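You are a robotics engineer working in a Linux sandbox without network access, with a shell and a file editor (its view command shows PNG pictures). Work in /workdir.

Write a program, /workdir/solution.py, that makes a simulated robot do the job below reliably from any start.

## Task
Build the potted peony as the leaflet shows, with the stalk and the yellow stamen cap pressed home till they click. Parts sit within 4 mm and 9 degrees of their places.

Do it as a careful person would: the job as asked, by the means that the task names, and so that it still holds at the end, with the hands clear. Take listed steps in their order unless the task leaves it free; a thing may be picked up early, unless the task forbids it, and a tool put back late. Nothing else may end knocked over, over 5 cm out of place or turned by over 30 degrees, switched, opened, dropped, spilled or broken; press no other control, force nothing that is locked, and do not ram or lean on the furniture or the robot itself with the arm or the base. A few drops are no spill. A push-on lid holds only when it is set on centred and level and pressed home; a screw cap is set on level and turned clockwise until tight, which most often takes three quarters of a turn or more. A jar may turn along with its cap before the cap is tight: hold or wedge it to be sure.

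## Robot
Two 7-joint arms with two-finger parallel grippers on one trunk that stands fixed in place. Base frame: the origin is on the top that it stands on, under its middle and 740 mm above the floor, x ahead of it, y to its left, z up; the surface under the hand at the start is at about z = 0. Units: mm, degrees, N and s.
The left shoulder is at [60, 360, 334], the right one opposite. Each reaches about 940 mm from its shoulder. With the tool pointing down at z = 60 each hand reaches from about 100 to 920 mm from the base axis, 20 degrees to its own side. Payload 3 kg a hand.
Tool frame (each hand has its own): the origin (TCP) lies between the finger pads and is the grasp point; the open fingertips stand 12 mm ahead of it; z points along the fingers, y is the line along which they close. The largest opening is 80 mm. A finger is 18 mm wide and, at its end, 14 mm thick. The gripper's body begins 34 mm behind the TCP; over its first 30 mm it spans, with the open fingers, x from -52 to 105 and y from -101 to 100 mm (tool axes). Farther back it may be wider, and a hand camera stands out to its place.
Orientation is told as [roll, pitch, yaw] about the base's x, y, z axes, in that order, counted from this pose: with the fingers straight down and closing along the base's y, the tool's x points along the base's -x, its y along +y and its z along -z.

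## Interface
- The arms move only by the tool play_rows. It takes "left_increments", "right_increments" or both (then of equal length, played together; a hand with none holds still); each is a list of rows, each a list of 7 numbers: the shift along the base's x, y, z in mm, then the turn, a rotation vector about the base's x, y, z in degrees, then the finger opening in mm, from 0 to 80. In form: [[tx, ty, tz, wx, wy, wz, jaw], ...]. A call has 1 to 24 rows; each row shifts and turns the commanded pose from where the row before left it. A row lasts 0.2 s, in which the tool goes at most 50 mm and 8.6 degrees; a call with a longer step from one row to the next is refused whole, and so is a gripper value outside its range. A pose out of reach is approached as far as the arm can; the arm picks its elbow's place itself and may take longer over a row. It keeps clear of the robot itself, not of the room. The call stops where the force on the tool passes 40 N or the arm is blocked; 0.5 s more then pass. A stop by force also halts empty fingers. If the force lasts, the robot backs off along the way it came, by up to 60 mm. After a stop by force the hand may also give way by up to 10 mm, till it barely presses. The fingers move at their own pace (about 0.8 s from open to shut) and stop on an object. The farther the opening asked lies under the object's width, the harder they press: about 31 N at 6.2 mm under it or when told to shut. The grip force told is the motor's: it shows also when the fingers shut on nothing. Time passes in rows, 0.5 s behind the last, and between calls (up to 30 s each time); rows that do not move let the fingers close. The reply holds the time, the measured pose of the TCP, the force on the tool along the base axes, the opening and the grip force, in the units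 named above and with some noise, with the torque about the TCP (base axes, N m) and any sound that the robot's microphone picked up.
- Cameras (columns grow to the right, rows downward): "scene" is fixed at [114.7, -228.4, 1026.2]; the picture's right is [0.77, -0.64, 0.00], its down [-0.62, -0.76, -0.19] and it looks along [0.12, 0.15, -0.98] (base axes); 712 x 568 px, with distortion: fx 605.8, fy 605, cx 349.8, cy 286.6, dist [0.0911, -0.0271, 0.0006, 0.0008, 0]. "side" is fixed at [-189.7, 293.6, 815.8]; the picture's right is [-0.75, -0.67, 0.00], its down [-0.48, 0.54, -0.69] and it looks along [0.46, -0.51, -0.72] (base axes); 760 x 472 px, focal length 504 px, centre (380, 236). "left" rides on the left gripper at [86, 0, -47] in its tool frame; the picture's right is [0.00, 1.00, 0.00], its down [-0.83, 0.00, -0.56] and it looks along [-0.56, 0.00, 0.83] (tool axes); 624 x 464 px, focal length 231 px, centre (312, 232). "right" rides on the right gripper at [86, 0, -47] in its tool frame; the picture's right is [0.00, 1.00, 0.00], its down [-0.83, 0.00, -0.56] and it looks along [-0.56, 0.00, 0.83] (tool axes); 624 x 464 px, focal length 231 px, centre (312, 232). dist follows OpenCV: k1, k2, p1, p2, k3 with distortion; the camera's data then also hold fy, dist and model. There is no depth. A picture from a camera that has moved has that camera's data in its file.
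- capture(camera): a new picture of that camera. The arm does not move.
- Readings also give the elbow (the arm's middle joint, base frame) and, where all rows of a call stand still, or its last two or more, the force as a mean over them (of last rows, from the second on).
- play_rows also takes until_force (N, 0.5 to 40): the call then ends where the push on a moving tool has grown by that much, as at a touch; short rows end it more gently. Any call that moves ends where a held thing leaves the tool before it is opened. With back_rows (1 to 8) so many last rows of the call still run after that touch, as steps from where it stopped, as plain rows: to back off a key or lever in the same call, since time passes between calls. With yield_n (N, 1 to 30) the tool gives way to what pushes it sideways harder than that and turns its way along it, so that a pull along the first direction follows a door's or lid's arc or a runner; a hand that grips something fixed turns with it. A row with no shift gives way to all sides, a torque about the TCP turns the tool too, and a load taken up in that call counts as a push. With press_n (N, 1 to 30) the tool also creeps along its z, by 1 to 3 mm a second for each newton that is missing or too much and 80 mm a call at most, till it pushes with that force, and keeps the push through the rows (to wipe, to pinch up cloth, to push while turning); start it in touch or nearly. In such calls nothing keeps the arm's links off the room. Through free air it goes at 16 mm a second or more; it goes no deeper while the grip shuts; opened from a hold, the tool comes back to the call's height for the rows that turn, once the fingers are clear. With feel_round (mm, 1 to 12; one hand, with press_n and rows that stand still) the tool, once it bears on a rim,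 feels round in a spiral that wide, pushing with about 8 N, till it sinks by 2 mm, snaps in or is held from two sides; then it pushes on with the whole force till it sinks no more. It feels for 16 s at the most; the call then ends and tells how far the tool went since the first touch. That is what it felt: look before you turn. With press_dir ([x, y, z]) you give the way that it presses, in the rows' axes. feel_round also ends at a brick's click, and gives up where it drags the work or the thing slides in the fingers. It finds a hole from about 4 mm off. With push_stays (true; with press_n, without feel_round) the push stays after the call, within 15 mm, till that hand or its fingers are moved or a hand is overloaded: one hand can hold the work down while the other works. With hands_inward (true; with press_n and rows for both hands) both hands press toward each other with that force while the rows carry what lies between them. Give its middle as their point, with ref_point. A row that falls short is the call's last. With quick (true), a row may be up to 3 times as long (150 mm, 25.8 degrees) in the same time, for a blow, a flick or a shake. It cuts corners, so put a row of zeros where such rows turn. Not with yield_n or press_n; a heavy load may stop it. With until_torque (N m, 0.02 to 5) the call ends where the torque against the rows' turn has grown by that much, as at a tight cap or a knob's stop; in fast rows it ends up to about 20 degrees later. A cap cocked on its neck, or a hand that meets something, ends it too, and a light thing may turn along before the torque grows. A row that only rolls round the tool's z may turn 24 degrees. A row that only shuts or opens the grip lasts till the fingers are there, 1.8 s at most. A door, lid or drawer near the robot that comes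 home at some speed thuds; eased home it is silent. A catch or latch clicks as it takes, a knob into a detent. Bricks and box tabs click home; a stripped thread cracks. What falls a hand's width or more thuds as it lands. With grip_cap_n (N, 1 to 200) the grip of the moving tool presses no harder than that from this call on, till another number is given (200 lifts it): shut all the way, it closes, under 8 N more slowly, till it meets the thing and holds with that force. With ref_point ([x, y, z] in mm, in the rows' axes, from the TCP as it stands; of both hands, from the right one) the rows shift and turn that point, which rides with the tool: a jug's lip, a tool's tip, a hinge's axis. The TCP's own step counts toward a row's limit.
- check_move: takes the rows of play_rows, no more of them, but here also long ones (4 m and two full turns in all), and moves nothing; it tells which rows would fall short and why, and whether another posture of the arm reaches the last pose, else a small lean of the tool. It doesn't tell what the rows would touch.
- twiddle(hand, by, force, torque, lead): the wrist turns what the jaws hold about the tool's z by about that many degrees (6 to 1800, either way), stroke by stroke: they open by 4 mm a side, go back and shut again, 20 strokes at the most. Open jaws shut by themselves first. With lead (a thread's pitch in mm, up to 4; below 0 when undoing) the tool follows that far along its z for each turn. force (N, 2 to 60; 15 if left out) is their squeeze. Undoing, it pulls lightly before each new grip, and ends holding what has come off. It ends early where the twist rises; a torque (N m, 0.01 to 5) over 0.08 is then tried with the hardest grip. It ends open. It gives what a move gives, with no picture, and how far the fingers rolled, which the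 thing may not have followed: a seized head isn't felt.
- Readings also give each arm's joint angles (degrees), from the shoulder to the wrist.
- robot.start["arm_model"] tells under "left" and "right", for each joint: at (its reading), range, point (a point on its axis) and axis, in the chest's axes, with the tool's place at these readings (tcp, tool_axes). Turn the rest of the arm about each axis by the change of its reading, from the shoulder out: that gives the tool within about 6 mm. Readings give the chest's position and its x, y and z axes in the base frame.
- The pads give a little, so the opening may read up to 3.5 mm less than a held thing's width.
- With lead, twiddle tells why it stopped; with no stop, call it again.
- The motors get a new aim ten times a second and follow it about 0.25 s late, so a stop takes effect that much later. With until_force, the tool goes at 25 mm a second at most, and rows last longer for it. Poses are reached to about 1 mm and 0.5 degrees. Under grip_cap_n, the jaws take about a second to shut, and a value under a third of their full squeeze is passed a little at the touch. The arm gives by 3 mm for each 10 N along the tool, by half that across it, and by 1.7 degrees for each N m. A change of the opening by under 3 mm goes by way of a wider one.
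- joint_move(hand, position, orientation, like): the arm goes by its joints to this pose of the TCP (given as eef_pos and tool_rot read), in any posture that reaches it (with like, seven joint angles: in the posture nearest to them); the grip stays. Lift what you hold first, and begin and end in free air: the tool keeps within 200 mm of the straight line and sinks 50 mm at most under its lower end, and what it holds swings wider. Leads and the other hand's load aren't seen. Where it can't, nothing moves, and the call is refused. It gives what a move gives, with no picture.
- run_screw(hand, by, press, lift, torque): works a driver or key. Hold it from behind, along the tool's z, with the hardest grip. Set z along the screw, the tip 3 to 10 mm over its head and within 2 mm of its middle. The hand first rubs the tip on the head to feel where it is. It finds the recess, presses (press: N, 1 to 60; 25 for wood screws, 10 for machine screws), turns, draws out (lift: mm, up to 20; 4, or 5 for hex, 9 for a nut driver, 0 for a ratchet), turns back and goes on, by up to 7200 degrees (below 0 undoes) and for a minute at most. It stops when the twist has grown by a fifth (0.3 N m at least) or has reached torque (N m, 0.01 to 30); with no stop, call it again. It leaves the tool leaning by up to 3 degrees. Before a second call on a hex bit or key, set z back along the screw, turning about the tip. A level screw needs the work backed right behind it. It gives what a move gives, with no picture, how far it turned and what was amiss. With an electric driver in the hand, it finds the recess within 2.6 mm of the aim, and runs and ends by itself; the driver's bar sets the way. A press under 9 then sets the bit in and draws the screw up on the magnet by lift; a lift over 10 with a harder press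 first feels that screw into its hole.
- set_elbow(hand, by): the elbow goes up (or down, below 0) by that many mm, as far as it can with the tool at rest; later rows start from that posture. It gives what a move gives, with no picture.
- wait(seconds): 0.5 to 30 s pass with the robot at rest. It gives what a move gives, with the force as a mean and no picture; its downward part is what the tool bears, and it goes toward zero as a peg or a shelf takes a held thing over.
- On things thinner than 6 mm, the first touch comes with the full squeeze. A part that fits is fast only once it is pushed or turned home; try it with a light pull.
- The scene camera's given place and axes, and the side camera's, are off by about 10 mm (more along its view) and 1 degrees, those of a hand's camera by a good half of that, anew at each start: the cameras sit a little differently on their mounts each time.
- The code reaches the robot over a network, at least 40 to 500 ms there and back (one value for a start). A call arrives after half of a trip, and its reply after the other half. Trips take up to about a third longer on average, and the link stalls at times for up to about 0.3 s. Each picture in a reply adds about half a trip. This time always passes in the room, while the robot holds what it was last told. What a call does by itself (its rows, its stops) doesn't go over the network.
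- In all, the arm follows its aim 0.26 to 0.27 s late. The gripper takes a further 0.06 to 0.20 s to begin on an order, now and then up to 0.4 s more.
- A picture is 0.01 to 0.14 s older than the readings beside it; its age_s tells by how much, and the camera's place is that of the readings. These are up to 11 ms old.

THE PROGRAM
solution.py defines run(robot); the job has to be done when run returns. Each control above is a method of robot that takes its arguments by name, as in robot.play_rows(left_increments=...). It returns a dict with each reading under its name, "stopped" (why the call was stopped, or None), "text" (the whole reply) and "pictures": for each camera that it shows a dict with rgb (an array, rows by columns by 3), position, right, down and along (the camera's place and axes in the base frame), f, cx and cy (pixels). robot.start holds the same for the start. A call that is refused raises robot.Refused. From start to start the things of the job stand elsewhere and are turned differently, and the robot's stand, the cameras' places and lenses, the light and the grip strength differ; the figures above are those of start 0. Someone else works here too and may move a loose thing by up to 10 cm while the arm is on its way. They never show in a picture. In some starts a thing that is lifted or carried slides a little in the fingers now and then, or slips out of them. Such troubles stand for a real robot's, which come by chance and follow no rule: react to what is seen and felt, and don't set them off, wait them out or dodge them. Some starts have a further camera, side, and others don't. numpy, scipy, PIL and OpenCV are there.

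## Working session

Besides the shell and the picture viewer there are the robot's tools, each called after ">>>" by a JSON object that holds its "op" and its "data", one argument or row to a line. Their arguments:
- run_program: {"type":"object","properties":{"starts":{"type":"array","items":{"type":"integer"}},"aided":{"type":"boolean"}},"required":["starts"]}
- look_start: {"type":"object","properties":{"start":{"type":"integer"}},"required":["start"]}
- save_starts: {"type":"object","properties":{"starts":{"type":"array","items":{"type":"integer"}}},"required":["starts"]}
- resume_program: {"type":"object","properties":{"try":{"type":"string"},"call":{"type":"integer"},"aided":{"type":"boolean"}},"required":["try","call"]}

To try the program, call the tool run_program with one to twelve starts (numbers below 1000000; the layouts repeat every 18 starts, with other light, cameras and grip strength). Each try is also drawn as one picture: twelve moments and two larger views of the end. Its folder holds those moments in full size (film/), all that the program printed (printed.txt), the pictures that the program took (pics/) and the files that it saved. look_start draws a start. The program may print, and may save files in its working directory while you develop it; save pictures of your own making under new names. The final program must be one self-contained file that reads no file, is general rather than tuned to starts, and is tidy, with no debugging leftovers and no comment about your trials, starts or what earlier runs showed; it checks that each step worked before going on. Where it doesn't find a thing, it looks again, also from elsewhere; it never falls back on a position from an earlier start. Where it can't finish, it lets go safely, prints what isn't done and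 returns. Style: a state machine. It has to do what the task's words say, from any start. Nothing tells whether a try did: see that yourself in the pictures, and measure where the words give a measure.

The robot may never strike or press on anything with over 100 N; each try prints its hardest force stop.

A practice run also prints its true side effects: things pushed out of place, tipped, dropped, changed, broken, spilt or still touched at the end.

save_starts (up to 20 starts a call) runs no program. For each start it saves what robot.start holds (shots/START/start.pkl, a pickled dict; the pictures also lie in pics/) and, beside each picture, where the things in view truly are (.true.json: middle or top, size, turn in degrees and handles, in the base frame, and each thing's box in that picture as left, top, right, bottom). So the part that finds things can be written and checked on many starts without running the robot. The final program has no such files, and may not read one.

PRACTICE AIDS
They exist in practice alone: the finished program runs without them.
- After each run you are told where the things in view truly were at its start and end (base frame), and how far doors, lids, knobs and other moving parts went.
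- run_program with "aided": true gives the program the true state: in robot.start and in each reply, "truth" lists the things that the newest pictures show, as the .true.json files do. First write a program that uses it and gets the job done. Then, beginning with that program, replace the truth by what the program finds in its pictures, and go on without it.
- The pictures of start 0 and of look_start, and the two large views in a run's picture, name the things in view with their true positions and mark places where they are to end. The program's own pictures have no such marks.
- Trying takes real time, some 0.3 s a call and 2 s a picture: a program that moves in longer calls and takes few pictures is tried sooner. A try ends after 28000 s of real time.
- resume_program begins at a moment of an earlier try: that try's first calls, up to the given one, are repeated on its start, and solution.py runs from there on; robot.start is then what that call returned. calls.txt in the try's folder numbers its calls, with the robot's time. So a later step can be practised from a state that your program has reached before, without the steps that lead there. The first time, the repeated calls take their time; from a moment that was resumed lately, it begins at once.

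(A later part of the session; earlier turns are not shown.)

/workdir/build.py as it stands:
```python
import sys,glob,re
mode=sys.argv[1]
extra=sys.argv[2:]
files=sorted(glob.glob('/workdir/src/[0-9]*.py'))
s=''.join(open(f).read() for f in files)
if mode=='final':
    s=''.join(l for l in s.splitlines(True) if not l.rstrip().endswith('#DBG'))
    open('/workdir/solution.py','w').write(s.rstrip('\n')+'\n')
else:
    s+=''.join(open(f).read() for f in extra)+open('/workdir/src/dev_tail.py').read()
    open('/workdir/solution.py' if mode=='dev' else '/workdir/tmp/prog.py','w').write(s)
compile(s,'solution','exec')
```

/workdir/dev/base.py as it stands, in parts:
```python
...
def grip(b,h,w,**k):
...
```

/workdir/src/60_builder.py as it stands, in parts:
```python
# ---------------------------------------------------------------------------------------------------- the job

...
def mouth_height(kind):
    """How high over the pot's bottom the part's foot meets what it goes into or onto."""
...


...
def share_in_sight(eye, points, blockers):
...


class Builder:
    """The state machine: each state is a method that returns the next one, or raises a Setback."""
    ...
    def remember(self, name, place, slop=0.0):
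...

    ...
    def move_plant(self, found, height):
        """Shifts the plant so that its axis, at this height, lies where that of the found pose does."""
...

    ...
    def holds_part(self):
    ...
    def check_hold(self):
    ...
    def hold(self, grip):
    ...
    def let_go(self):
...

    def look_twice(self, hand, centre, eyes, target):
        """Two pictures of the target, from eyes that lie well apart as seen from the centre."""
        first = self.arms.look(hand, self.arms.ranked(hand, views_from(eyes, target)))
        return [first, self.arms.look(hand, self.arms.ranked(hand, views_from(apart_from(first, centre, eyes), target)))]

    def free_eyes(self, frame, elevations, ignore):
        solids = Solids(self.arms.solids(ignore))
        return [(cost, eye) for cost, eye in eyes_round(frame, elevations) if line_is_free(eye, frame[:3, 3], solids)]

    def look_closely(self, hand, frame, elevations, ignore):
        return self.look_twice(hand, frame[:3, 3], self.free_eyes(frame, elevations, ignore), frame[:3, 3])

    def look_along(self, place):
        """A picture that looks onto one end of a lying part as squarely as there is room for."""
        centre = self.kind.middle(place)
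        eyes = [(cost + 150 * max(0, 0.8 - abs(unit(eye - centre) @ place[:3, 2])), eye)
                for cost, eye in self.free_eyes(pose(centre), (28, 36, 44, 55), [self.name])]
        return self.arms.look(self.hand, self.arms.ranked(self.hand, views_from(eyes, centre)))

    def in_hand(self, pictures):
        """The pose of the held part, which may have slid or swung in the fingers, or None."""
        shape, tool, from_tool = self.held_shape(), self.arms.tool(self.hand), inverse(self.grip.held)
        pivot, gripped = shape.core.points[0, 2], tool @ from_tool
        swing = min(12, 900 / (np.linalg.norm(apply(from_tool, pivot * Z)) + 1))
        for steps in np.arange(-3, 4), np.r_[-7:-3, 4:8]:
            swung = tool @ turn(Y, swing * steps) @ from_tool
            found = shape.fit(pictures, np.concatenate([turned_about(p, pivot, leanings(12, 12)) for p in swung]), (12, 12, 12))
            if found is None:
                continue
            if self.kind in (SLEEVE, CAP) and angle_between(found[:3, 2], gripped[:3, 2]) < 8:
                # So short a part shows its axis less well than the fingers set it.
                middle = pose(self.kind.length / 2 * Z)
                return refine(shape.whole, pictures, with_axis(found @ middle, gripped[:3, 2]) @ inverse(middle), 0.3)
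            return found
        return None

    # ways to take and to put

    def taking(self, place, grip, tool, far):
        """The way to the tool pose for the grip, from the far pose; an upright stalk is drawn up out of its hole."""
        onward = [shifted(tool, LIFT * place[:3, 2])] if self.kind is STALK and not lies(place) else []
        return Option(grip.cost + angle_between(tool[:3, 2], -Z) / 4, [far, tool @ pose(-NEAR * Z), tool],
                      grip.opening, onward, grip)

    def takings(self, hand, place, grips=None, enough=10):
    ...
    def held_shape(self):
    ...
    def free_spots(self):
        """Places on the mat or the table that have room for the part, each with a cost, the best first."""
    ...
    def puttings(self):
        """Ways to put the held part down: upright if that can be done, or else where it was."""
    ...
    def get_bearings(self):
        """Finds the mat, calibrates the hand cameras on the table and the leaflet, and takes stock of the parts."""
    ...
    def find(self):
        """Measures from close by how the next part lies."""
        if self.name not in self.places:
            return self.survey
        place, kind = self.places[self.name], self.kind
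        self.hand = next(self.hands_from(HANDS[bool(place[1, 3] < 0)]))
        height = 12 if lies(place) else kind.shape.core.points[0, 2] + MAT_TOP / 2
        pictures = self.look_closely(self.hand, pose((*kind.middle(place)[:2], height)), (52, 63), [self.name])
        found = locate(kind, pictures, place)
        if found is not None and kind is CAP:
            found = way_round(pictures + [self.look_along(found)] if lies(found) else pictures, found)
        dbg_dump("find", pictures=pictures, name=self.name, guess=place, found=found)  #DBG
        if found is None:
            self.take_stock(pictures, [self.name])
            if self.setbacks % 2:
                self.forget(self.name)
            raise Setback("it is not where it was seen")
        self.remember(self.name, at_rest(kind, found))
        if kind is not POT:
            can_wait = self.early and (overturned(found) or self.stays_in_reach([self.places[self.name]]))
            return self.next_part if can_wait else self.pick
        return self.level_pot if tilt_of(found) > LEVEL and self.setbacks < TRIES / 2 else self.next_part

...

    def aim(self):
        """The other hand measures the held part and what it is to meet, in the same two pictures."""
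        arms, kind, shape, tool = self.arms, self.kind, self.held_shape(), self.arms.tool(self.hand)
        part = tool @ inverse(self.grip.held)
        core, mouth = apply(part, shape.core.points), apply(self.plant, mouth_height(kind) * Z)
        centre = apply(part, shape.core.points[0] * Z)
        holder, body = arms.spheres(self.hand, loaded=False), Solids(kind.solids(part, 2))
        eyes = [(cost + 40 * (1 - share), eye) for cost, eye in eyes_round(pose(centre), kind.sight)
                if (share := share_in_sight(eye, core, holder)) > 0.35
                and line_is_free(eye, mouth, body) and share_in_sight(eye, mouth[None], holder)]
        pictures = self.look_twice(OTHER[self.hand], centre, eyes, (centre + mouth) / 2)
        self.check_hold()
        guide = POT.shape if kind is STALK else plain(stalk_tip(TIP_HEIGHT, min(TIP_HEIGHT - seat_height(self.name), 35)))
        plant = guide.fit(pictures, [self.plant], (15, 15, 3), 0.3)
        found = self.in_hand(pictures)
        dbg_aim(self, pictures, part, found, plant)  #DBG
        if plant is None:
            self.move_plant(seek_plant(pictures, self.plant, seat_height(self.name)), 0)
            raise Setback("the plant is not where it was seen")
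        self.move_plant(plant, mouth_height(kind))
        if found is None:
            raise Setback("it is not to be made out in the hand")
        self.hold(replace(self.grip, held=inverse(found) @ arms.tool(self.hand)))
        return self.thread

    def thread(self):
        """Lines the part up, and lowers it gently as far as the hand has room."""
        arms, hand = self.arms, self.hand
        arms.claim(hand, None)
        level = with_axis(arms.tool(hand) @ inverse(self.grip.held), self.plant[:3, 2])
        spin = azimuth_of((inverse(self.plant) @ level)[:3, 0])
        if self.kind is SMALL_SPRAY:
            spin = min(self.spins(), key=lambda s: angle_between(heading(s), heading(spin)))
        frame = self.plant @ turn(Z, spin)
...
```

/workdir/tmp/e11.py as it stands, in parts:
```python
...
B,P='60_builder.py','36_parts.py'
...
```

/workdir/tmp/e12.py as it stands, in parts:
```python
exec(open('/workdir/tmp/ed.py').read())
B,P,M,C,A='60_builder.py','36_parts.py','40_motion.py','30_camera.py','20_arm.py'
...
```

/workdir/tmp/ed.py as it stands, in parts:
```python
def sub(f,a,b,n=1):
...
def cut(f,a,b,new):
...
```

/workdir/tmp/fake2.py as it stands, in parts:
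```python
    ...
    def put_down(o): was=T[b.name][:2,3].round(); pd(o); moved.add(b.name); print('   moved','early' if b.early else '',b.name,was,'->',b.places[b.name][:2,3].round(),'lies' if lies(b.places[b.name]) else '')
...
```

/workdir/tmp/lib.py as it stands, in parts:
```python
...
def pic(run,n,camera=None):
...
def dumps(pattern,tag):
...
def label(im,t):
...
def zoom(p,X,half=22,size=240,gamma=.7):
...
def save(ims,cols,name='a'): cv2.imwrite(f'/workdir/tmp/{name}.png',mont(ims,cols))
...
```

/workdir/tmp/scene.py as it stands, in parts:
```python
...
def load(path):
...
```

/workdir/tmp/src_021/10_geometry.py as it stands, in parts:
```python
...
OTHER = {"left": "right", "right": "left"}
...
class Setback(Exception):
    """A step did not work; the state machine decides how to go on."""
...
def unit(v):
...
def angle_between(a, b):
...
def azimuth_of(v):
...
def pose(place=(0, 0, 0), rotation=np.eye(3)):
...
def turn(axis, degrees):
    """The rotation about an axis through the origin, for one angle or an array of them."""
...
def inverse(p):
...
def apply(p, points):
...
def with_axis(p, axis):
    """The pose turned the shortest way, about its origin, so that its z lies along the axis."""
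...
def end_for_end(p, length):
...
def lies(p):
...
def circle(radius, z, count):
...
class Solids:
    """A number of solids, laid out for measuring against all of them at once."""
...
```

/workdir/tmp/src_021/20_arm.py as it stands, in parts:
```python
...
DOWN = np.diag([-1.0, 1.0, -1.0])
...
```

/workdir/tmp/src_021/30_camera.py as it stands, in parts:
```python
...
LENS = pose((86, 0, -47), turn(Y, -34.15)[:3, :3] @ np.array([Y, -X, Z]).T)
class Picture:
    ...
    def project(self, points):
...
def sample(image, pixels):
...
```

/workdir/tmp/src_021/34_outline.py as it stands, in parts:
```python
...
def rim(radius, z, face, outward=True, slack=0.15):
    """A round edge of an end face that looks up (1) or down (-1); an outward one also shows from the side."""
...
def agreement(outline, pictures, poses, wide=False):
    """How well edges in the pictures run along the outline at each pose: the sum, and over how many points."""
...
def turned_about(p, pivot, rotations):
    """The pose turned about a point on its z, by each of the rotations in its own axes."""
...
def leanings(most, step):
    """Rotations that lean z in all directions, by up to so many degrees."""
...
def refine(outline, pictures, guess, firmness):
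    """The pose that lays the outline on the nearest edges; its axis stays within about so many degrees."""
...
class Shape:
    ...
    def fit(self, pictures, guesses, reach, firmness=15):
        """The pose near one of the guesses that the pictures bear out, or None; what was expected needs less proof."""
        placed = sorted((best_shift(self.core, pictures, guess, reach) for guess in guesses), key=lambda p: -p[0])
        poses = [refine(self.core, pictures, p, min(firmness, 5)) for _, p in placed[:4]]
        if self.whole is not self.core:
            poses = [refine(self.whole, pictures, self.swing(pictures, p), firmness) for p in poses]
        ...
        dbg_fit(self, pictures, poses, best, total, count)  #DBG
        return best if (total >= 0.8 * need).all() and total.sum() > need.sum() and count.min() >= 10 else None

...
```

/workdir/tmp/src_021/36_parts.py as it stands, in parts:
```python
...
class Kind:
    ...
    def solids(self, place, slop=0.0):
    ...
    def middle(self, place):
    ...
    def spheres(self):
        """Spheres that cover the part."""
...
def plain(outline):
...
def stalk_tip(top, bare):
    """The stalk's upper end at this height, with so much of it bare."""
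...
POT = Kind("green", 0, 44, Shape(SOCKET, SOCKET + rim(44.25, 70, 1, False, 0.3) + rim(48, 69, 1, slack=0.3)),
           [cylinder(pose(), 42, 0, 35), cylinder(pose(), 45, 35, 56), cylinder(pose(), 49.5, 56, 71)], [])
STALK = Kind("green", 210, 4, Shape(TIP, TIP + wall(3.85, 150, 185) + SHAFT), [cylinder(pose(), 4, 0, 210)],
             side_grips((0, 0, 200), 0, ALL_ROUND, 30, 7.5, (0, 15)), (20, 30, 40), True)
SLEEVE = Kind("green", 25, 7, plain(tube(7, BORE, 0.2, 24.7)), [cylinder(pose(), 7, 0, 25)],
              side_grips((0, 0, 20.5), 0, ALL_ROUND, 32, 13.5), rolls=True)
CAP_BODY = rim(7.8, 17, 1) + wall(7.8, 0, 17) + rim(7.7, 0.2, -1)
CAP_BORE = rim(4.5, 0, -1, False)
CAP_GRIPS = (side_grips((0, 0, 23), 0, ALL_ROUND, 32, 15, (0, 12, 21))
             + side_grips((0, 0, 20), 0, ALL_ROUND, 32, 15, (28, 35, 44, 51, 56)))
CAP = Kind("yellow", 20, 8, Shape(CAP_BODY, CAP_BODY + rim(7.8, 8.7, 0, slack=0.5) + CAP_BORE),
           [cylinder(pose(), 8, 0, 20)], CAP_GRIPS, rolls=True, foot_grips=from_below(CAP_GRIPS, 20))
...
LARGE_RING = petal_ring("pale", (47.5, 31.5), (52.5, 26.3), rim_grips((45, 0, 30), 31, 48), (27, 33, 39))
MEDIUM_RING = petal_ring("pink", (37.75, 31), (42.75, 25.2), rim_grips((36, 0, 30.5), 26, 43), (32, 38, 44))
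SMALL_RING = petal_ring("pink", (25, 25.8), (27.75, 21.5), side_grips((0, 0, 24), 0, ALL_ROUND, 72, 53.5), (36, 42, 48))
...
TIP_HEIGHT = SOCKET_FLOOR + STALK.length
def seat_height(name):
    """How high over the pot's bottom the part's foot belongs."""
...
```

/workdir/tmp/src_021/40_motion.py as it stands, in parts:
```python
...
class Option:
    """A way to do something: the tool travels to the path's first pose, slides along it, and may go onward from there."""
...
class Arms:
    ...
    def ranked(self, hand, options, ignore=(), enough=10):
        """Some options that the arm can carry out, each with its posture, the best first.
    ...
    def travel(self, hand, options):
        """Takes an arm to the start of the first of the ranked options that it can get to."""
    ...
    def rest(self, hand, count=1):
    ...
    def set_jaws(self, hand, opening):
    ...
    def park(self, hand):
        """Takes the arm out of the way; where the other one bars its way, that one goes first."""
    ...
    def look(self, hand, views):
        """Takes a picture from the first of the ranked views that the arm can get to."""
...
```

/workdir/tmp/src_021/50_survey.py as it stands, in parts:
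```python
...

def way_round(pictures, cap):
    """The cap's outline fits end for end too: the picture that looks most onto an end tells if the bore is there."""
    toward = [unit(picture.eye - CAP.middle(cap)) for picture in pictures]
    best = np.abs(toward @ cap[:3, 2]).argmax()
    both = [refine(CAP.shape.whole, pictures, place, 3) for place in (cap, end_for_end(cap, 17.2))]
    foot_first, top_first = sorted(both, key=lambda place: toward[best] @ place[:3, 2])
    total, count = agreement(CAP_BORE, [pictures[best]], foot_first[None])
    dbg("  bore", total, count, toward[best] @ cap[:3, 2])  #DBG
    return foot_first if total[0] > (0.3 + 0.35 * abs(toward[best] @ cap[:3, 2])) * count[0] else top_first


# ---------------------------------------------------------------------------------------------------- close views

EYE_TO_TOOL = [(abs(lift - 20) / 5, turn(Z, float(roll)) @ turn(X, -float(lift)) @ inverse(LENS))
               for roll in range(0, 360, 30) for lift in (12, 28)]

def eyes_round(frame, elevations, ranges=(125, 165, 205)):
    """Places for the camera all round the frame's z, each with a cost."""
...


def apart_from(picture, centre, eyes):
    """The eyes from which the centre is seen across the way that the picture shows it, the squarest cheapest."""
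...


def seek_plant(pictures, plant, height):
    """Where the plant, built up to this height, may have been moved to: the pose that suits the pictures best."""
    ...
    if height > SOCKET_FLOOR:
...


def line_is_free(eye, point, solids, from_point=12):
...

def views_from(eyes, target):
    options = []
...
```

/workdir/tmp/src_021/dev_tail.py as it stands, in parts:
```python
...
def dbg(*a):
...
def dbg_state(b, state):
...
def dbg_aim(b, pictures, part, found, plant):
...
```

View /workdir/tmp/a.png

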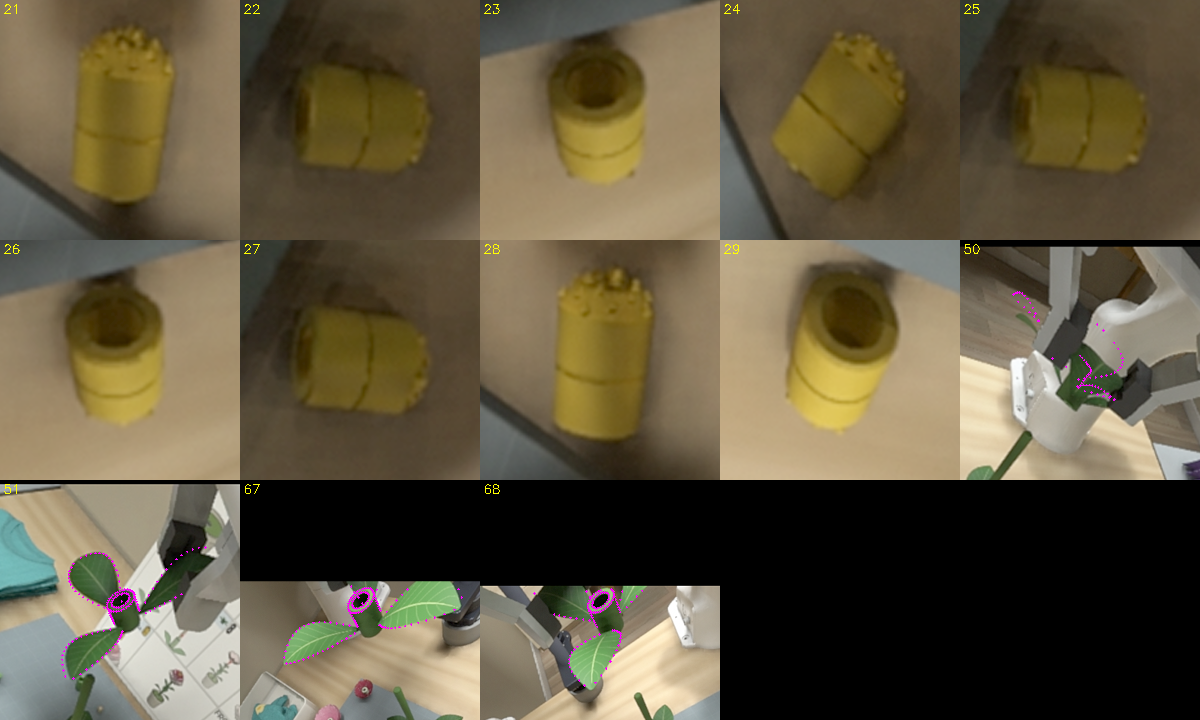

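```bash
cd /workdir && cat > tmp/u7.py <<'E'
exec(open('/workdir/tmp/lib.py').read())
def dark(p,cap):
    g=p.rgb[...,1].astype(np.float32)
    a,b=[np.median(sample(g,p.project(apply(cap,c)))) for c in (np.r_[circle(1.5,0,8),circle(3,0,16)],circle(6.2,0,24))]
    return a/b
ims=[]
for pat in '017_*','018_*','020_*','021_*':
  for d in dumps(pat,'find'):
    if d['name']=='stamen cap' and d['found'] is not None:
        cap=d['found']; P=d['pictures']
        if lies(cap):
            try: P=P+[pic('/workdir/runs/'+d['run'],P[-1].number+1)]
            except Exception: pass
            if np.linalg.norm(P[-1].eye-cap[:3,3])>230: P=P[:-1]
        toward=[unit(p.eye-CAP.middle(cap)) for p in P]; best=np.abs(toward@cap[:3,2]).argmax()
        both=[refine(CAP.shape.whole,P,pl,3) for pl in (cap,end_for_end(cap,17.2))]
        ff,tf=sorted(both,key=lambda pl:toward[best]@pl[:3,2])
        t,c=agreement(CAP_BORE,[P[best]],ff[None])
        ims.append(label(zoom(P[best],CAP.middle(cap),16,130)[0],'%s %.2f %.2f'%(d['run'][-2:],t[0]/max(c[0],1),dark(P[best],ff))))
save(ims,10)
E
python3 tmp/u7.py; cat > tmp/u8.py <<'E'
import re,glob,collections
r=collections.defaultdict(list)
for f in sorted(glob.glob('/workdir/runs/021_*/printed.txt')+glob.glob('/workdir/runs/018_*/printed.txt')):
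    name=None;fit=None
    for l in open(f):
        m=re.search(r"\] (\w+) \['(.*?)'\]",l)
        if m: name=m[2]
        m=re.search(r"fit \[.*?\] \[(.*?)\] \[(.*?)\]",l)
        if m: fit=[float(x) for x in m[1].split()],[float(x) for x in m[2].split()]
        if ' in hand ' in l: r[name].append((min(fit[1]),min(fit[0])))
for k,v in r.items(): print(k,'counts',sorted(int(a) for a,b in v)[:6],'scores',sorted(b for a,b in v)[:6],'prod',sorted(int(a*b) for a,b in v)[:6])
E
python3 tmp/u8.py
```

```text
stalk counts [22, 36, 37, 41, 51, 52] scores [0.77, 0.88, 0.93, 0.93, 0.95, 0.98] prod [22, 36, 38, 38, 40, 45]
large leaf spray counts [56, 62, 72, 72, 72, 72] scores [0.58, 0.59, 0.64, 0.65, 0.68, 0.69] prod [35, 35, 42, 46, 48, 49]
lower sleeve counts [24, 25, 26, 32, 44, 54] scores [0.5, 0.58, 0.62, 0.68, 0.69, 0.7] prod [18, 20, 20, 25, 33, 35]
small leaf spray counts [17, 47, 55, 68, 72, 72] scores [0.49, 0.55, 0.6, 0.64, 0.67, 0.71] prod [8, 36, 38, 39, 43, 46]
upper sleeve counts [25, 47, 49, 50, 51, 51] scores [0.62, 0.63, 0.63, 0.64, 0.66, 0.69] prod [27, 29, 31, 35, 36, 36]
calyx counts [24, 48, 63, 71, 72, 80] scores [0.42, 0.55, 0.57, 0.6, 0.6, 0.61] prod [19, 32, 33, 43, 44, 45]
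large petal ring counts [60, 62, 65, 69, 69, 69] scores [0.61, 0.7, 0.71, 0.71, 0.71, 0.73] prod [39, 48, 48, 48, 48, 50]
medium petal ring counts [51, 69, 69, 69, 69, 69] scores [0.44, 0.47, 0.58, 0.76, 0.78, 0.78] prod [30, 32, 40, 50, 52, 53]
small petal ring counts [62, 64, 69, 69, 69, 69] scores [0.72, 0.73, 0.79, 0.84, 0.86, 0.87] prod [49, 50, 53, 54, 57, 57]
stamen cap counts [31, 33, 36, 37, 38, 39] scores [0.54, 0.54, 0.55, 0.57, 0.58, 0.59] prod [19, 22, 22, 24, 24, 24]
```

View /workdir/tmp/a.png

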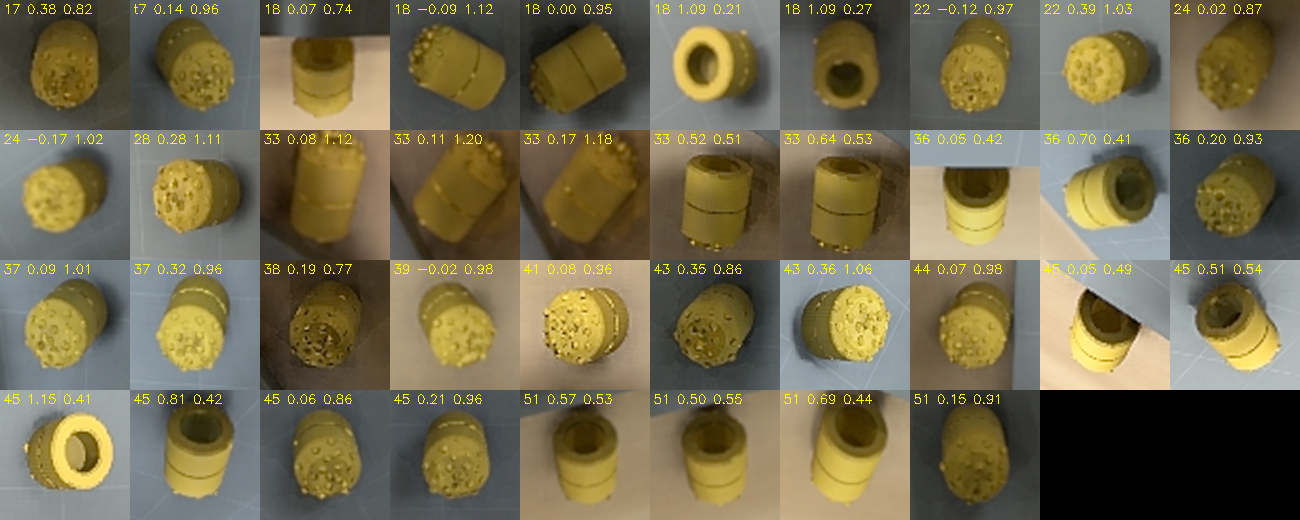

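```bash
cd /workdir && cat > tmp/u9.py <<'E'
exec(open('/workdir/tmp/lib.py').read())
import os
cases=[]
if os.path.exists('/workdir/tmp/capcases.pkl'): cases=pickle.load(open('/workdir/tmp/capcases.pkl','rb'))
else:
 for pat in '017_*','018_*','020_*','021_*':
  for d in dumps(pat,'find'):
    if d['name']=='stamen cap' and d['found'] is not None:
        cap=d['found']; P=d['pictures']
        if lies(cap):
            try: P=P+[pic('/workdir/runs/'+d['run'],P[-1].number+1)]
            except Exception: pass
            if np.linalg.norm(P[-1].eye-cap[:3,3])>230: P=P[:-1]
        toward=[unit(p.eye-CAP.middle(cap)) for p in P]; best=np.abs(toward@cap[:3,2]).argmax()
        both=[refine(CAP.shape.whole,P,pl,3) for pl in (cap,end_for_end(cap,17.2))]
        ff,tf=sorted(both,key=lambda pl:toward[best]@pl[:3,2])
        cases.append((d['run'],P[best].number,P[best].camera,ff,abs(toward[best]@cap[:3,2])))
 pickle.dump(cases,open('/workdir/tmp/capcases.pkl','wb'))
bore={2,5,6,15,16,17,18,28,29,30,31,34,35,36}
side={3,4,12,13,14}
def ratio(p,cap,pi,po,up,ch=1):
    g=p.rgb[...,ch].astype(np.float32)
    out=[]
    for c,q in ((np.r_[circle(1.5,0,8),circle(3,0,16)],pi),(circle(6.2,0,24),po)):
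        w=apply(cap,c)
        if up: w=w[w[:,2]>cap[2,3]-1]
        out.append(np.percentile(sample(g,p.project(w)),q))
    return out[0]/out[1]
P=[pic('/workdir/runs/'+r,n,c) for r,n,c,_,_ in cases]
for pi,po,up in (50,50,0),(50,50,1),(30,50,0),(30,30,0),(30,30,1),(50,30,0),(30,50,1),(70,50,1):
    v=np.array([ratio(p,c[3],pi,po,up) for p,c in zip(P,cases)])
    print(pi,po,up,'bore',np.sort(v[list(bore)])[-4:],'top',np.sort(v[[k for k in range(len(v)) if k not in bore|side]])[:4])
E
python3 tmp/u9.py
```

```text
50 50 0 bore [0.53 0.54 0.55 0.74] top [0.77 0.82 0.86 0.86]
50 50 1 bore [0.44 0.51 0.52 0.7 ] top [0.77 0.82 0.86 0.86]
30 50 0 bore [0.5  0.5  0.52 0.72] top [0.66 0.75 0.79 0.8 ]
30 30 0 bore [0.58 0.69 0.72 0.78] top [0.79 0.79 0.84 0.88]
30 30 1 bore [0.49 0.5  0.6  0.73] top [0.79 0.79 0.84 0.88]
50 30 0 bore [0.7  0.74 0.8  0.8 ] top [0.86 0.91 0.93 0.96]
30 50 1 bore [0.42 0.48 0.5  0.68] top [0.66 0.75 0.79 0.8 ]
70 50 1 bore [0.54 0.56 0.61 0.72] top [0.85 0.89 0.92 0.92]
```

```bash
cd /workdir && cat > tmp/e21.py <<'E'
exec(open('/workdir/tmp/ed.py').read())
S='src/50_survey.py';B='src/60_builder.py'
cut(S,'def way_round(','# -------','''def way_round(pictures, cap):
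    """The cap's outline fits end for end too: the picture that looks most onto an end tells if the dark bore is there."""
    picture = max(pictures, key=lambda p: abs(unit(p.eye - CAP.middle(cap)) @ cap[:3, 2]))
    both = [refine(CAP.shape.whole, pictures, place, 3) for place in (cap, end_for_end(cap, 17.2))]
    foot_first, top_first = sorted(both, key=lambda place: (picture.eye - CAP.middle(cap)) @ place[:3, 2])
    circles = [apply(foot_first, circle(radius, 0, 24)) for radius in (2.5, 6.2)]
    bore, face = [sample(np.float32(picture.rgb[..., 1]), picture.project(points[points[:, 2] > foot_first[2, 3] - 1]))
                  for points in circles]
    dbg("  bore", np.percentile(bore, 70) / np.median(face))  #DBG
    return foot_first if np.percentile(bore, 70) < 0.75 * np.median(face) else top_first


''')
cut(S,'EYE_TO_TOOL =','def eyes_round','''SWIVELS = np.array([turn(Z, float(roll)) @ turn(X, -float(lift)) for roll in range(0, 360, 30) for lift in (12, 28)])


''')
cut(S,'def apart_from(','def seek_plant','''def apart_from(pictures, centre, eyes):
    """The eyes from which the centre is seen across the ways that the pictures show it, the squarest cheapest."""
    for picture in pictures:
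        angles = [angle_between(eye - centre, picture.eye - centre) for _, eye in eyes]
        eyes = [(cost + max(0, 55 - angle, angle - 120) / 1.5, eye) for (cost, eye), angle in zip(eyes, angles) if angle > 30]
    return eyes


''')
s=open(S).read(); i=s.index('def views_from(')
open(S,'w').write(s[:i]+'''def views_from(eyes, marks):
    """Ways to look from the eyes with the marks above the fingers, and well below the picture's upper edge."""
    options = []
    for cost, eye in eyes:
        cameras = with_axis(pose(eye, DOWN), np.mean(marks, 0) - eye) @ SWIVELS
        framed = ((marks - eye) @ cameras[:, :3, :3] @ (Y + Z) > 22).all(1)
        options += [Option(cost, [tool]) for tool in cameras[framed] @ inverse(LENS)]
    return options


''')
cut(B,'    def look_twice(','    def free_eyes','''    def look_again(self, hand, pictures, eyes, marks):
        """The pictures and one more of the marks, from an eye that lies well apart from theirs."""
        views = views_from(apart_from(pictures, marks[0], eyes), marks)
        return pictures + [self.arms.look(hand, self.arms.ranked(hand, views))]

    def look_twice(self, hand, eyes, marks):
        return self.look_again(hand, self.look_again(hand, [], eyes, marks), eyes, marks)

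''')
sub(B,'self.look_twice(hand, frame[:3, 3], self.free_eyes(frame, elevations, ignore), frame[:3, 3])','self.look_twice(hand, self.free_eyes(frame, elevations, ignore), [frame[:3, 3]])')
sub(B,'return self.arms.look(self.hand, self.arms.ranked(self.hand, views_from(eyes, centre)))','return self.look_again(self.hand, [], eyes, [centre])')
sub(B,'pictures + [self.look_along(found)] if lies','pictures + self.look_along(found) if lies')
cut(B,'    def aim(self):','    def thread(','''    def aim(self):
        """The other hand measures the held part and what it is to meet, in the same two pictures if it can."""
        arms, kind, looker, core = self.arms, self.kind, OTHER[self.hand], self.held_shape().core.points
        part = arms.tool(self.hand) @ inverse(self.grip.held)
        centre, mouth = apply(part, core[0] * Z), apply(self.plant, mouth_height(kind) * Z)
        holder, body = arms.spheres(self.hand, loaded=False), Solids(kind.solids(part, 2))
        eyes, steep_eyes = [[(cost + 80 * (1 - share), eye) for cost, eye in eyes_round(pose(centre), np.add(kind.sight, rise))
                             if (share := share_in_sight(eye, apply(part, core), holder)) > 0.35] for rise in (0, 12)]
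        on_both = [(cost, eye) for cost, eye in eyes
                   if line_is_free(eye, mouth, body) and share_in_sight(eye, mouth[None], holder)]
        pictures = self.look_twice(looker, on_both, [centre, mouth])
        self.check_hold()
        guide = POT.shape if kind is STALK else plain(stalk_tip(TIP_HEIGHT, min(TIP_HEIGHT - seat_height(self.name), 35)))
        plant = guide.fit(pictures, [self.plant], (15, 15, 3), 0.3)
        if plant is None:
            dbg_aim(self, pictures, part, None, plant)  #DBG
            self.move_plant(seek_plant(pictures, self.plant, seat_height(self.name)), 0)
            raise Setback("the plant is not where it was seen")
        found = self.in_hand(pictures)
        while found is None and len(pictures) < 4:
            pictures = self.look_again(looker, pictures, steep_eyes + [(cost + 8, eye) for cost, eye in eyes], [centre])
            self.check_hold()
            found = self.in_hand(pictures)
        dbg_aim(self, pictures, part, found, plant)  #DBG
        self.move_plant(plant, mouth_height(kind))
        if found is None:
            raise Setback("it is not to be made out in the hand")
        self.hold(replace(self.grip, held=inverse(found) @ arms.tool(self.hand)))
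        if angle_between(found[:3, 2], part[:3, 2]) > 15:
            raise Setback("it has swung in the fingers")
        return self.thread

''')
cut(B,'    def in_hand(','    # ways to take','''    def in_hand(self, pictures):
        """The pose of the held part, which may have slid or swung, by the last picture and any other; or None."""
        shape, tool, from_tool = self.held_shape(), self.arms.tool(self.hand), inverse(self.grip.held)
        pivot, gripped = shape.core.points[0, 2], tool @ from_tool
        swing = min(12, 900 / (np.linalg.norm(apply(from_tool, pivot * Z)) + 1))
        for steps, other in itertools.product((np.arange(-3, 4), np.r_[-7:-3, 4:8]), pictures[:-1]):
            swung, pair = tool @ turn(Y, swing * steps) @ from_tool, [other, pictures[-1]]
            found = shape.fit(pair, np.concatenate([turned_about(p, pivot, leanings(12, 12)) for p in swung]), (12, 12, 12))
            if found is None:
                continue
            if self.kind in (SLEEVE, CAP) and angle_between(found[:3, 2], gripped[:3, 2]) < 8:
                # So short a part shows its axis less well than the fingers set it.
                middle = pose(self.kind.length / 2 * Z)
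                return refine(shape.whole, pair, with_axis(found @ middle, gripped[:3, 2]) @ inverse(middle), 0.3)
            return found
        return None

''')
sub('src/34_outline.py','count.min() >= 10','count.min() >= 20')
sub('src/36_parts.py','26, 43), (32, 38, 44))','26, 43), (36, 40, 45))')
sub('src/36_parts.py','CAP_BORE = rim(4.5, 0, -1, False)\n','')
sub('src/36_parts.py','+ CAP_BORE)','+ rim(4.5, 0, -1, False))')
E
python3 tmp/e21.py && python3 build.py lib && cat tmp/fake2.py | head -80; grep -n "look_twice\|views_from\|apart_from\|CAP_BORE\|look_along" src/*.py tmp/fake2.py
```

```text
src/36_parts.py:180:CAP_BORE = rim(4.5, 0, -1, False)
src/36_parts.py:183:CAP = Kind("yellow", 20, 8, Shape(CAP_BODY, CAP_BODY + rim(7.8, 8.7, 0, slack=0.5) + CAP_BORE),
src/50_survey.py:151:    total, count = agreement(CAP_BORE, [pictures[best]], foot_first[None])
src/50_survey.py:169:def apart_from(picture, centre, eyes):
src/50_survey.py:193:def views_from(eyes, target):
src/60_builder.py:160:    def look_twice(self, hand, centre, eyes, target):
src/60_builder.py:162:        first = self.arms.look(hand, self.arms.ranked(hand, views_from(eyes, target)))
src/60_builder.py:163:        return [first, self.arms.look(hand, self.arms.ranked(hand, views_from(apart_from(first, centre, eyes), target)))]
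src/60_builder.py:170:        return self.look_twice(hand, frame[:3, 3], self.free_eyes(frame, elevations, ignore), frame[:3, 3])
src/60_builder.py:172:    def look_along(self, place):
src/60_builder.py:177:        return self.arms.look(self.hand, self.arms.ranked(self.hand, views_from(eyes, centre)))
src/60_builder.py:389:            found = way_round(pictures + [self.look_along(found)] if lies(found) else pictures, found)
src/60_builder.py:530:        pictures = self.look_twice(OTHER[self.hand], centre, eyes, (centre + mouth) / 2)Traceback (most recent call last):
  File "/workdir/tmp/e21.py", line 3, in <module>
    cut(S,'def way_round(','# -------','''def way_round(pictures, cap):
    ~~~^^^^^^^^^^^^^^^^^^^^^^^^^^^^^^^^^^^^^^^^^^^^^^^^^^^^^^^^^^^^^^^^
        """The cap's outline fits end for end too: the picture that looks most onto an end tells if the dark bore is there."""
        ^^^^^^^^^^^^^^^^^^^^^^^^^^^^^^^^^^^^^^^^^^^^^^^^^^^^^^^^^^^^^^^^^^^^^^^^^^^^^^^^^^^^^^^^^^^^^^^^^^^^^^^^^^^^^^^^^^^^^^
    ...<9 lines>...
    
    
    ''')
    ^^^^
  File "<string>", line 4, in cut
FileNotFoundError: [Errno 2] No such file or directory: '/workdir/src/src/50_survey.py'
```

```bash
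cd /workdir && cat src/dev_probe.py
```

```text
def probe_self(robot, seed, seconds):
    b = Builder(robot); arms = b.arms; rnd = np.random.default_rng(seed)
    st = np.array([t for t in robot.truth if t["name"] == "leaflet"][0]["centre"]) - [260, 0, 0]
    mat = pose((st[0], st[1], 0))
    arms.room = table_and_mat(mat) + furniture(mat) + unseen_parts(mat)
    for hand in HANDS: arms.park(hand)
    for hand in HANDS:
        arm, t0 = arms.kinematics[hand], robot.time
        arms.park(OTHER[hand])
        def selfgap(qs):
            c, r, l = arm.body(qs, arms.on_tool(hand)); near, far = l <= 2, l >= 5
            return (np.linalg.norm(c[:, near, None] - c[:, None, far], axis=-1) - r[near, None] - r[far]).min((1, 2))
        def worldgap(qs):
            pl = Planner(arms, hand); c, r, l = arm.body(qs, arms.on_tool(hand)); m = l >= 2
            return np.minimum(pl.solids.clearances(c[:, m], r[m] + 10), sphere_clearances(pl.other_arm, c[:, m], r[m]))
        while robot.time < t0 + seconds:
            now = arms.posture(hand)
            q = now + rnd.normal(size=7) * [15, 15, 25, 0, 60, 50, 60]
            q[1] = rnd.uniform(-35, 25); q[2] = np.clip(q[2], -60, 60)
            if rnd.random() < .6: q[5] = rnd.uniform(-30, 60)
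            qs = np.tile(q, (26, 1)); qs[:, 3] = np.arange(120, 172, 2.)
            if arm.slack(qs).min() < 3.5: continue
            g = selfgap(qs)
            if g[0] < 75 or g.min() > 25: continue
            qs = qs[max(0, np.argmax(g < 75) - 1):]; g = selfgap(qs)
            qs = qs[:np.argmax(g < 3)] if (g < 3).any() else qs
            if len(qs) < 2 or worldgap(qs).min() < 20: continue
            try:
                arms.travel(hand, [Option(0, [], posture=qs[0])])
                arms.trail[hand] = arms.trail[hand][-3:]
                lo, hi = 0, len(qs)
                while hi - lo > 1:
                    k = (lo + hi) // 2
                    try: arms.go_to_posture(hand, qs[k]); lo = k
                    except Refusal: hi = k
                dbg("edge", hand, qs[lo].round(), selfgap(qs[[lo, min(hi, len(qs) - 1)]]), hi == len(qs))
                if lo: arms.go_to_posture(hand, qs[0])
            except Setback as e:
                dbg("setback", e)


def probe_flip(robot, names):
    b = Builder(robot); arms = b.arms
    b.get_bearings(); b.find(); b.todo.pop(0)
    def steps(state, until):
        for _ in range(14):
            if state is None or state.__name__ in until: return state
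            try:
                dbg_state(b, state); state = state()
            except Setback as e:
                print(b.name, e); state = b.recover
    for name in names:
      try:
        b.early = [name]; b.setbacks = 0; b.stays_in_reach = lambda p: False; kind = b.kind
        if steps(b.find, ["deliver", "finish", "next_part"]).__name__ != "deliver": continue
        giver, taker = b.hand, OTHER[b.hand]; arms.park(taker)
        opts = meetings(giver, replace(b.grip, held=end_for_end(pose(), 0) @ b.grip.held))
        *arms.way_out[giver], out = arms.travel(giver, arms.ranked(giver, opts)).path
        arms.slide(giver, out); b.check_hold()
        place = arms.tool(giver) @ inverse(b.grip.held)
        pics = b.look_closely(taker, end_for_end(place, 0), (52, 63), [])
        found = kind.underside.fit(pics, turned_about(place, 0, leanings(24, 12)), (12, 12, 12))
        found = place if found is None else found
        pics += b.look_closely(taker, end_for_end(found, 0), (5, 12, 20), [])
        dbg_dump("under", pictures=pics, name=name, guess=place, found=found)
        place = found; b.hold(replace(b.grip, held=inverse(place) @ arms.tool(giver)))
        b.remember(name, place); arms.load[giver] = np.zeros((0, 4))
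        arms.spheres = lambda hand, loaded=True: Arms.spheres(arms, hand, False) - [0, 0, 0, 3]
        opts = b.takings(taker, place, kind.foot_grips)
        if not opts:
            arms.park(taker); pl = Planner(arms, taker); dbg("no foot grip", pl.hand_gaps([place @ g.taken for g in kind.foot_grips], hand_balls(kind.foot_grips[0].opening), Solids([cylinder(pose(), 1, 0, 1)])))
            b.forget(name); b.hold(b.grip); arms.draw_back(giver); b.put_down(b.puttings()); continue
        arms.set_jaws(taker, opts[0].opening); option = arms.travel(taker, opts)
        far, near, taken = option.path; del arms.spheres
        arms.settle(taker, near); arms.settle(taker, between(near, taken, .7))
        arms.slide(taker, taken @ pose(5 * Z), 1, until_force=1.5); arms.rest(taker, 3)
        depth = lambda: (inverse(place) @ arms.tool(taker))[2, 3] + FINGERTIP
        dbg("touch depth", depth(), arms.reply[taker + "_force"], azimuth_of((inverse(place) @ taken)[:3, 1]))
        arms.slide(taker, arms.tool(taker) @ pose(-.7 * Z), 1)
        arms.set_jaws(taker, 0); arms.rest(taker, 2)
        dbg("shut on foot", arms.opening(taker), depth(), arms.reply[taker + "_force"])
        b.forget(name)
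        if option.detail.fits(arms.opening(taker)):
            b.let_go(); arms.draw_back(giver); b.hand = taker; b.hold(option.detail); b.putting_back = None
            arms.slide(taker, far); dbg("holds", arms.opening(taker)); arms.park(giver)
            places = [(c, pose(s + kind.height * Z) @ turn(Z, float(a)) @ turn(X, 180.)) for c, s in b.free_spots()[:20] for a in range(0, 360, 60)]
            opts = [Option(c, [shifted(p @ b.grip.held, h * Z) for h in (LIFT, 10, -2)], b.grip.opening, [shifted(p @ b.grip.held, LIFT * Z)], p) for c, p in places]
            b.put_down(arms.ranked(b.hand, opts))
        else:
            arms.set_jaws(taker, 40); arms.slide(taker, far); b.hold(b.grip); arms.draw_back(giver); arms.park(taker)
            places = [(c + h / 3 - t / 3, pose(s + h * Z) @ turn(Z, float(a)) @ b.grip.standing(-t)) for c, s in b.free_spots()[:10] for a in range(0, 360, 30) for h in (70, 100, 130) for t in (-120, -135, -150, 120, 135, 150)]
            places += [(c + h / 3, pose(s + h * Z) @ turn(Z, float(a)) @ turn(Y, float(t)) @ turn(Z, -azimuth_of(b.grip.held[:3, 3]))) for c, s in b.free_spots()[:10] for a in range(0, 360, 30) for h in (70, 100, 130) for t in (-125, -140)]
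            o = arms.travel(giver, arms.ranked(giver, [Option(c, [p @ b.grip.held], detail=p) for c, p in places]))
            b.let_go(); arms.set_jaws(giver, 80); arms.rest(giver, 3); b.remember(name, pose((*o.detail[:2, 3], 8)), 15)
        dbg("now overturned")
        b.setbacks = 8
        steps(b.find, ["next_part", "finish"])
        if b.grip: b.put_down(b.puttings())
      except Setback as e:
        print("probe", name, e)
        if b.grip and not b.holds_part(): b.let_go()
        if b.grip: return


def run(robot):
    x = np.dot([t for t in robot.truth if t["name"] == "leaflet"][0]["centre"], [1, 10, 0])
    mode = MODES[min(MODES, key=lambda k: abs(k - x))]
    if isinstance(mode, int): probe_self(robot, mode, 330)
    else: probe_flip(robot, mode)


MODES = {728: ["large petal ring", "medium petal ring"], 252: ["small leaf spray", "calyx"], 625: ["small petal ring", "large leaf spray"], 1625: 1, -375: 2, 125: 3, 1075: 4}
```

```bash
cd /workdir && sed -i "s#'src/#'#g" tmp/e21.py && python3 tmp/e21.py && python3 build.py lib && cat tmp/fake2.py | head -90
```

```text
Traceback (most recent call last):
  File "/workdir/tmp/e21.py", line 29, in <module>
    s=open(S).read(); i=s.index('def views_from(')
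      ~~~~^^^
FileNotFoundError: [Errno 2] No such file or directory: '50_survey.py'
```

```bash
cd /workdir && cp tmp/src_021/* src/ && sed -i "s#open(S#open('src/'+S#g" tmp/e21.py && python3 tmp/e21.py && python3 build.py lib && cat tmp/fake2.py | head -90
```

```text
"""planning test: kinematic robot, vision replaced by the truth"""
import sys,pickle,time,numpy as np,glob,json
sys.path.insert(0,'/workdir/tmp')
from fake import make
P={}; exec(open('/workdir/tmp/prog.py').read(),P); globals().update({k:v for k,v in P.items() if not k.startswith('__')})
def truth(s):
    tr=[]
    for g in sorted(glob.glob(f'/workdir/shots/{s}/pics/*.true.json')):
        t=json.load(open(g))
        for x in (t if isinstance(t,list) else t['things']):
            if not any(y['name']==x['name'] and y['centre']==x['centre'] for y in tr): tr.append(x)
    return tr
def go(s,verbose):
    f=make(P,s); tr=truth(s); st=(np.array([t for t in tr if t['name']=='leaflet'][0]['centre'])-[260,0,0]); mat=pose((st[0],st[1],0))
    T={}
    for n,k in PARTS.items():
        c=[t for t in tr if t['name']==TRUE_NAMES.get(n,n)]
        if not c: print('missing',n); t=dict(centre=[st[0],st[1]-200 if 'upper' in n else st[1]+150,0],yaw=0,tilt=0,foot_top_z=[8,0],name=n)
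        else: t=c[-1 if 'upper' in n else 0]
        if 'upper' in n and len(c)<2: print('one sleeve')
        p=np.array(t['centre'],float)
        if 'spray' in n: p-=heading(t['yaw'])*(17 if 'large' in n else 12)
        if t['tilt']<5 and t['foot_top_z'][0]>-1: T[n]=pose((*p[:2],t['foot_top_z'][0]))@turn(Z,float(t['yaw']))
        else:
            q=apply(inverse(mat),p)[:2]; e=np.abs(q)-MAT_HALF; ax=e.argmax(); out=np.eye(3)[ax]*np.sign(q[ax])
            R=turn(np.cross(Z,out),float(t['tilt'] or 15))@turn(Z,float(t['yaw'])); h={'pot':33}.get(n,k.length/2 if k.rolls else 7 if n=='calyx' else 10 if 'spray' in n else 14)
            if t['tilt']>80: p[2]=k.radius
            T[n]=pose(p)@R@pose(-h*Z)
    import os
    for n in filter(None,os.environ.get('OVER','').split(',')):
        k=PARTS[n]; T[n]=on_its_side(k,(mat[0,3]-120,mat[1,3]+40,12),100) if k is STALK else pose((*T[n][:2,3],(T[n][2,3]>4)*8+k.height-1),DOWN)
    P['find_mat']=lambda p:mat; P['calibrate']=lambda p:dict.fromkeys(HANDS,np.eye(4)); P['mat_chroma']=lambda p,m:0
    P['_state']['robot']=spy=Spy(f,save=False); b=Builder(spy); log=[]
    import os,shutil; fo=f'/workdir/tmp/fk{s}'; shutil.rmtree(fo,ignore_errors=True); os.makedirs(fo); P['_state'].update(folder=fo,s=0)
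    if not verbose: P['dbg']=lambda *a:log.append(a)
    def stock(pictures,names):
        for n in names: b.remember(n,T[n],7)
    b.take_stock=stock; b.__dict__.update(getattr(go,'patch',{})); moved=set(); pd=b.put_down
    def put_down(o): was=T[b.name][:2,3].round(); pd(o); moved.add(b.name); print('   moved','early' if b.early else '',b.name,was,'->',b.places[b.name][:2,3].round(),'lies' if lies(b.places[b.name]) else '')
    b.put_down=put_down
    def locate(kind,pictures,place):
        if (b.setbacks and b.name=='pot') or b.name in moved: T[b.name]=b.places[b.name] if tilt_of(b.places[b.name])>60 else with_axis(b.places[b.name],Z); moved.discard(b.name); T[b.name]=at_rest(b.kind,T[b.name])
        return T[b.name]
    P['locate']=locate; P['way_round']=lambda p,c:c; P['refine']=lambda o,p,g,f:g
    def fit(self,pictures,guesses,reach,firm=15):
        vis=[self.core.seen(p,guesses[21 if len(guesses)==49 else 0][None])[3].mean().round(2).item() for p in pictures]
        if min(vis)<.3: print('   low vis',b.name,sys._getframe(1).f_code.co_name,vis)
        return guesses[21] if len(guesses)==49 else guesses[0]
    Shape.fit=fit; Shape.still_at=lambda *a:True
    Grip.fits=lambda *a:True; nt=b.arms.note
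    def note(r): r['heard']='snap'; return nt(r)
    b.arms.note=note
    op=b.arms.opening; b.arms.opening=lambda h:b.grip.width if b.grip and h==b.hand and b.arms.jaws[h]==0 else op(h)
    rec=b.recover
    def recover():
        if b.setbacks>=6 and not b.early and not b.grip and not b.released:
            print('   SKIP',b.name,T[b.name][:3,3].round(),'from pot',(T[b.name][:2,3]-b.plant[:2,3]).round(),'tilt',tilt_of(T[b.name]).round(),'mat',mat[:2,3]); b.remember(b.name,b.plant@pose(seat_height(b.name)*Z)); return b.next_part
        return rec()
    b.recover=recover
    def pr(*a):
        if a!=getattr(pr,'last',0): print('   ',*a,[x[0] for x in log if x[0] in dir(b)][-1:],'s%d'%P['_state']['s'])
        pr.last=a
    if not verbose: P['print']=pr
    go.b=b; t=time.process_time(); print('== start',s,'pot',T['pot'][:2,3]); b.run(); print('   calls',spy.calls,'cpu %.0f'%(time.process_time()-t),'noroute',sum(a[0]=='no route' for a in log),'depths',[round(a[1]) for a in log if a[0]=='  threaded'],'lean',[round(a[4]) for a in log if a[0]=='  shut'],flush=True)
for s in sys.argv[2:]: go(int(s),sys.argv[1]=='v')
```

```bash
cd /workdir && cat > src/dev_probe.py <<'E'


def probe_flip(robot, names):
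    b = Builder(robot); arms = b.arms
    b.get_bearings(); b.find(); b.todo.pop(0)
    b.stays_in_reach = lambda p: False
    def steps(state, until):
        for _ in range(16):
            if state is None or state.__name__ in until: return state
            try:
                dbg_state(b, state); was, state = state.__name__, state()
                if was == "find" and state.__name__ == "next_part": state = b.pick
            except Setback as e:
                print(b.name, e); state = b.recover; b.setbacks = min(b.setbacks, 2)
    for name in names:
      try:
        b.early = [name]; b.setbacks = 0; kind = b.kind
        if steps(b.find, ["deliver", "finish", "next_part"]).__name__ != "deliver": continue
        giver, taker = b.hand, OTHER[b.hand]; arms.park(taker)
        places = [(c + h / 2 + (180 - abs(t)) / 2, pose(s + h * Z) @ turn(Z, float(a)) @ turn(Y, float(t)) @ turn(Z, az - azimuth_of(b.grip.held[:3, 3])))
                  for c, s in b.free_spots()[:8] for a in range(0, 360, 30) for h in (55, 70, 100, 130, 160) for t in (-110, -125, -140, -155, 110, 125, 140, 155) for az in (0., 90.)]
        o = arms.travel(giver, arms.ranked(giver, [Option(c, [p @ b.grip.held], detail=p) for c, p in places]))
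        dbg("drop from", o.detail)
        b.let_go(); arms.set_jaws(giver, 80); arms.rest(giver, 3); b.remember(name, pose((*o.detail[:2, 3], 8)), 15)
        dbg("now overturned")
        b.setbacks = 0
        steps(b.find, ["next_part", "finish"])
        if b.grip: b.put_down(b.puttings())
      except Setback as e:
        print("probe", name, e)
        if b.grip and not b.holds_part(): b.let_go()
        if b.grip: return


def run(robot):
    x = np.dot([t for t in robot.truth if t["name"] == "leaflet"][0]["centre"], [1, 10, 0])
    probe_flip(robot, MODES[min(MODES, key=lambda k: abs(k - x))])


MODES = {728: ["large petal ring", "medium petal ring"], 252: ["calyx", "stamen cap", "lower sleeve"], 625: ["small petal ring", "large leaf spray"], 1625: ["medium petal ring", "small petal ring"]}
E
python3 build.py lib; export OMP_NUM_THREADS=1; (timeout 400 python3 tmp/fake2.py q 2 > tmp/f2.txt 2>&1 &) ; timeout 400 python3 tmp/fake2.py q 3 2>&1 | cut -c1-200; sleep 20; cut -c1-200 tmp/f2.txt
```

```text
== start 3 pot [311. 105.]
   moved early upper sleeve [272. 194.] -> [445. 225.] 
    The peony is built. ['finish'] s116
   calls 585 cpu 71 noroute 0 depths [29, 35, 13, 35, 13, 35, 35, 25, 18, 7] lean [12, 0, 0, 0, 0, 0, 0, 31, 26, 0, 12]
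== start 2 pot [345.   0.]
   moved early calyx [459.  57.] -> [295. 225.] 
    The peony is built. ['finish'] s117
   calls 581 cpu 76 noroute 0 depths [29, 35, 13, 35, 13, 35, 18, 25, 18, 7] lean [0, 0, 0, 12, 0, 0, 0, 31, 12, 0, 0]
```

```bash
cd /workdir && cp solution.py tmp/solution_021.py && python3 build.py dev src/dev_probe.py
```

```text
(no output)
```

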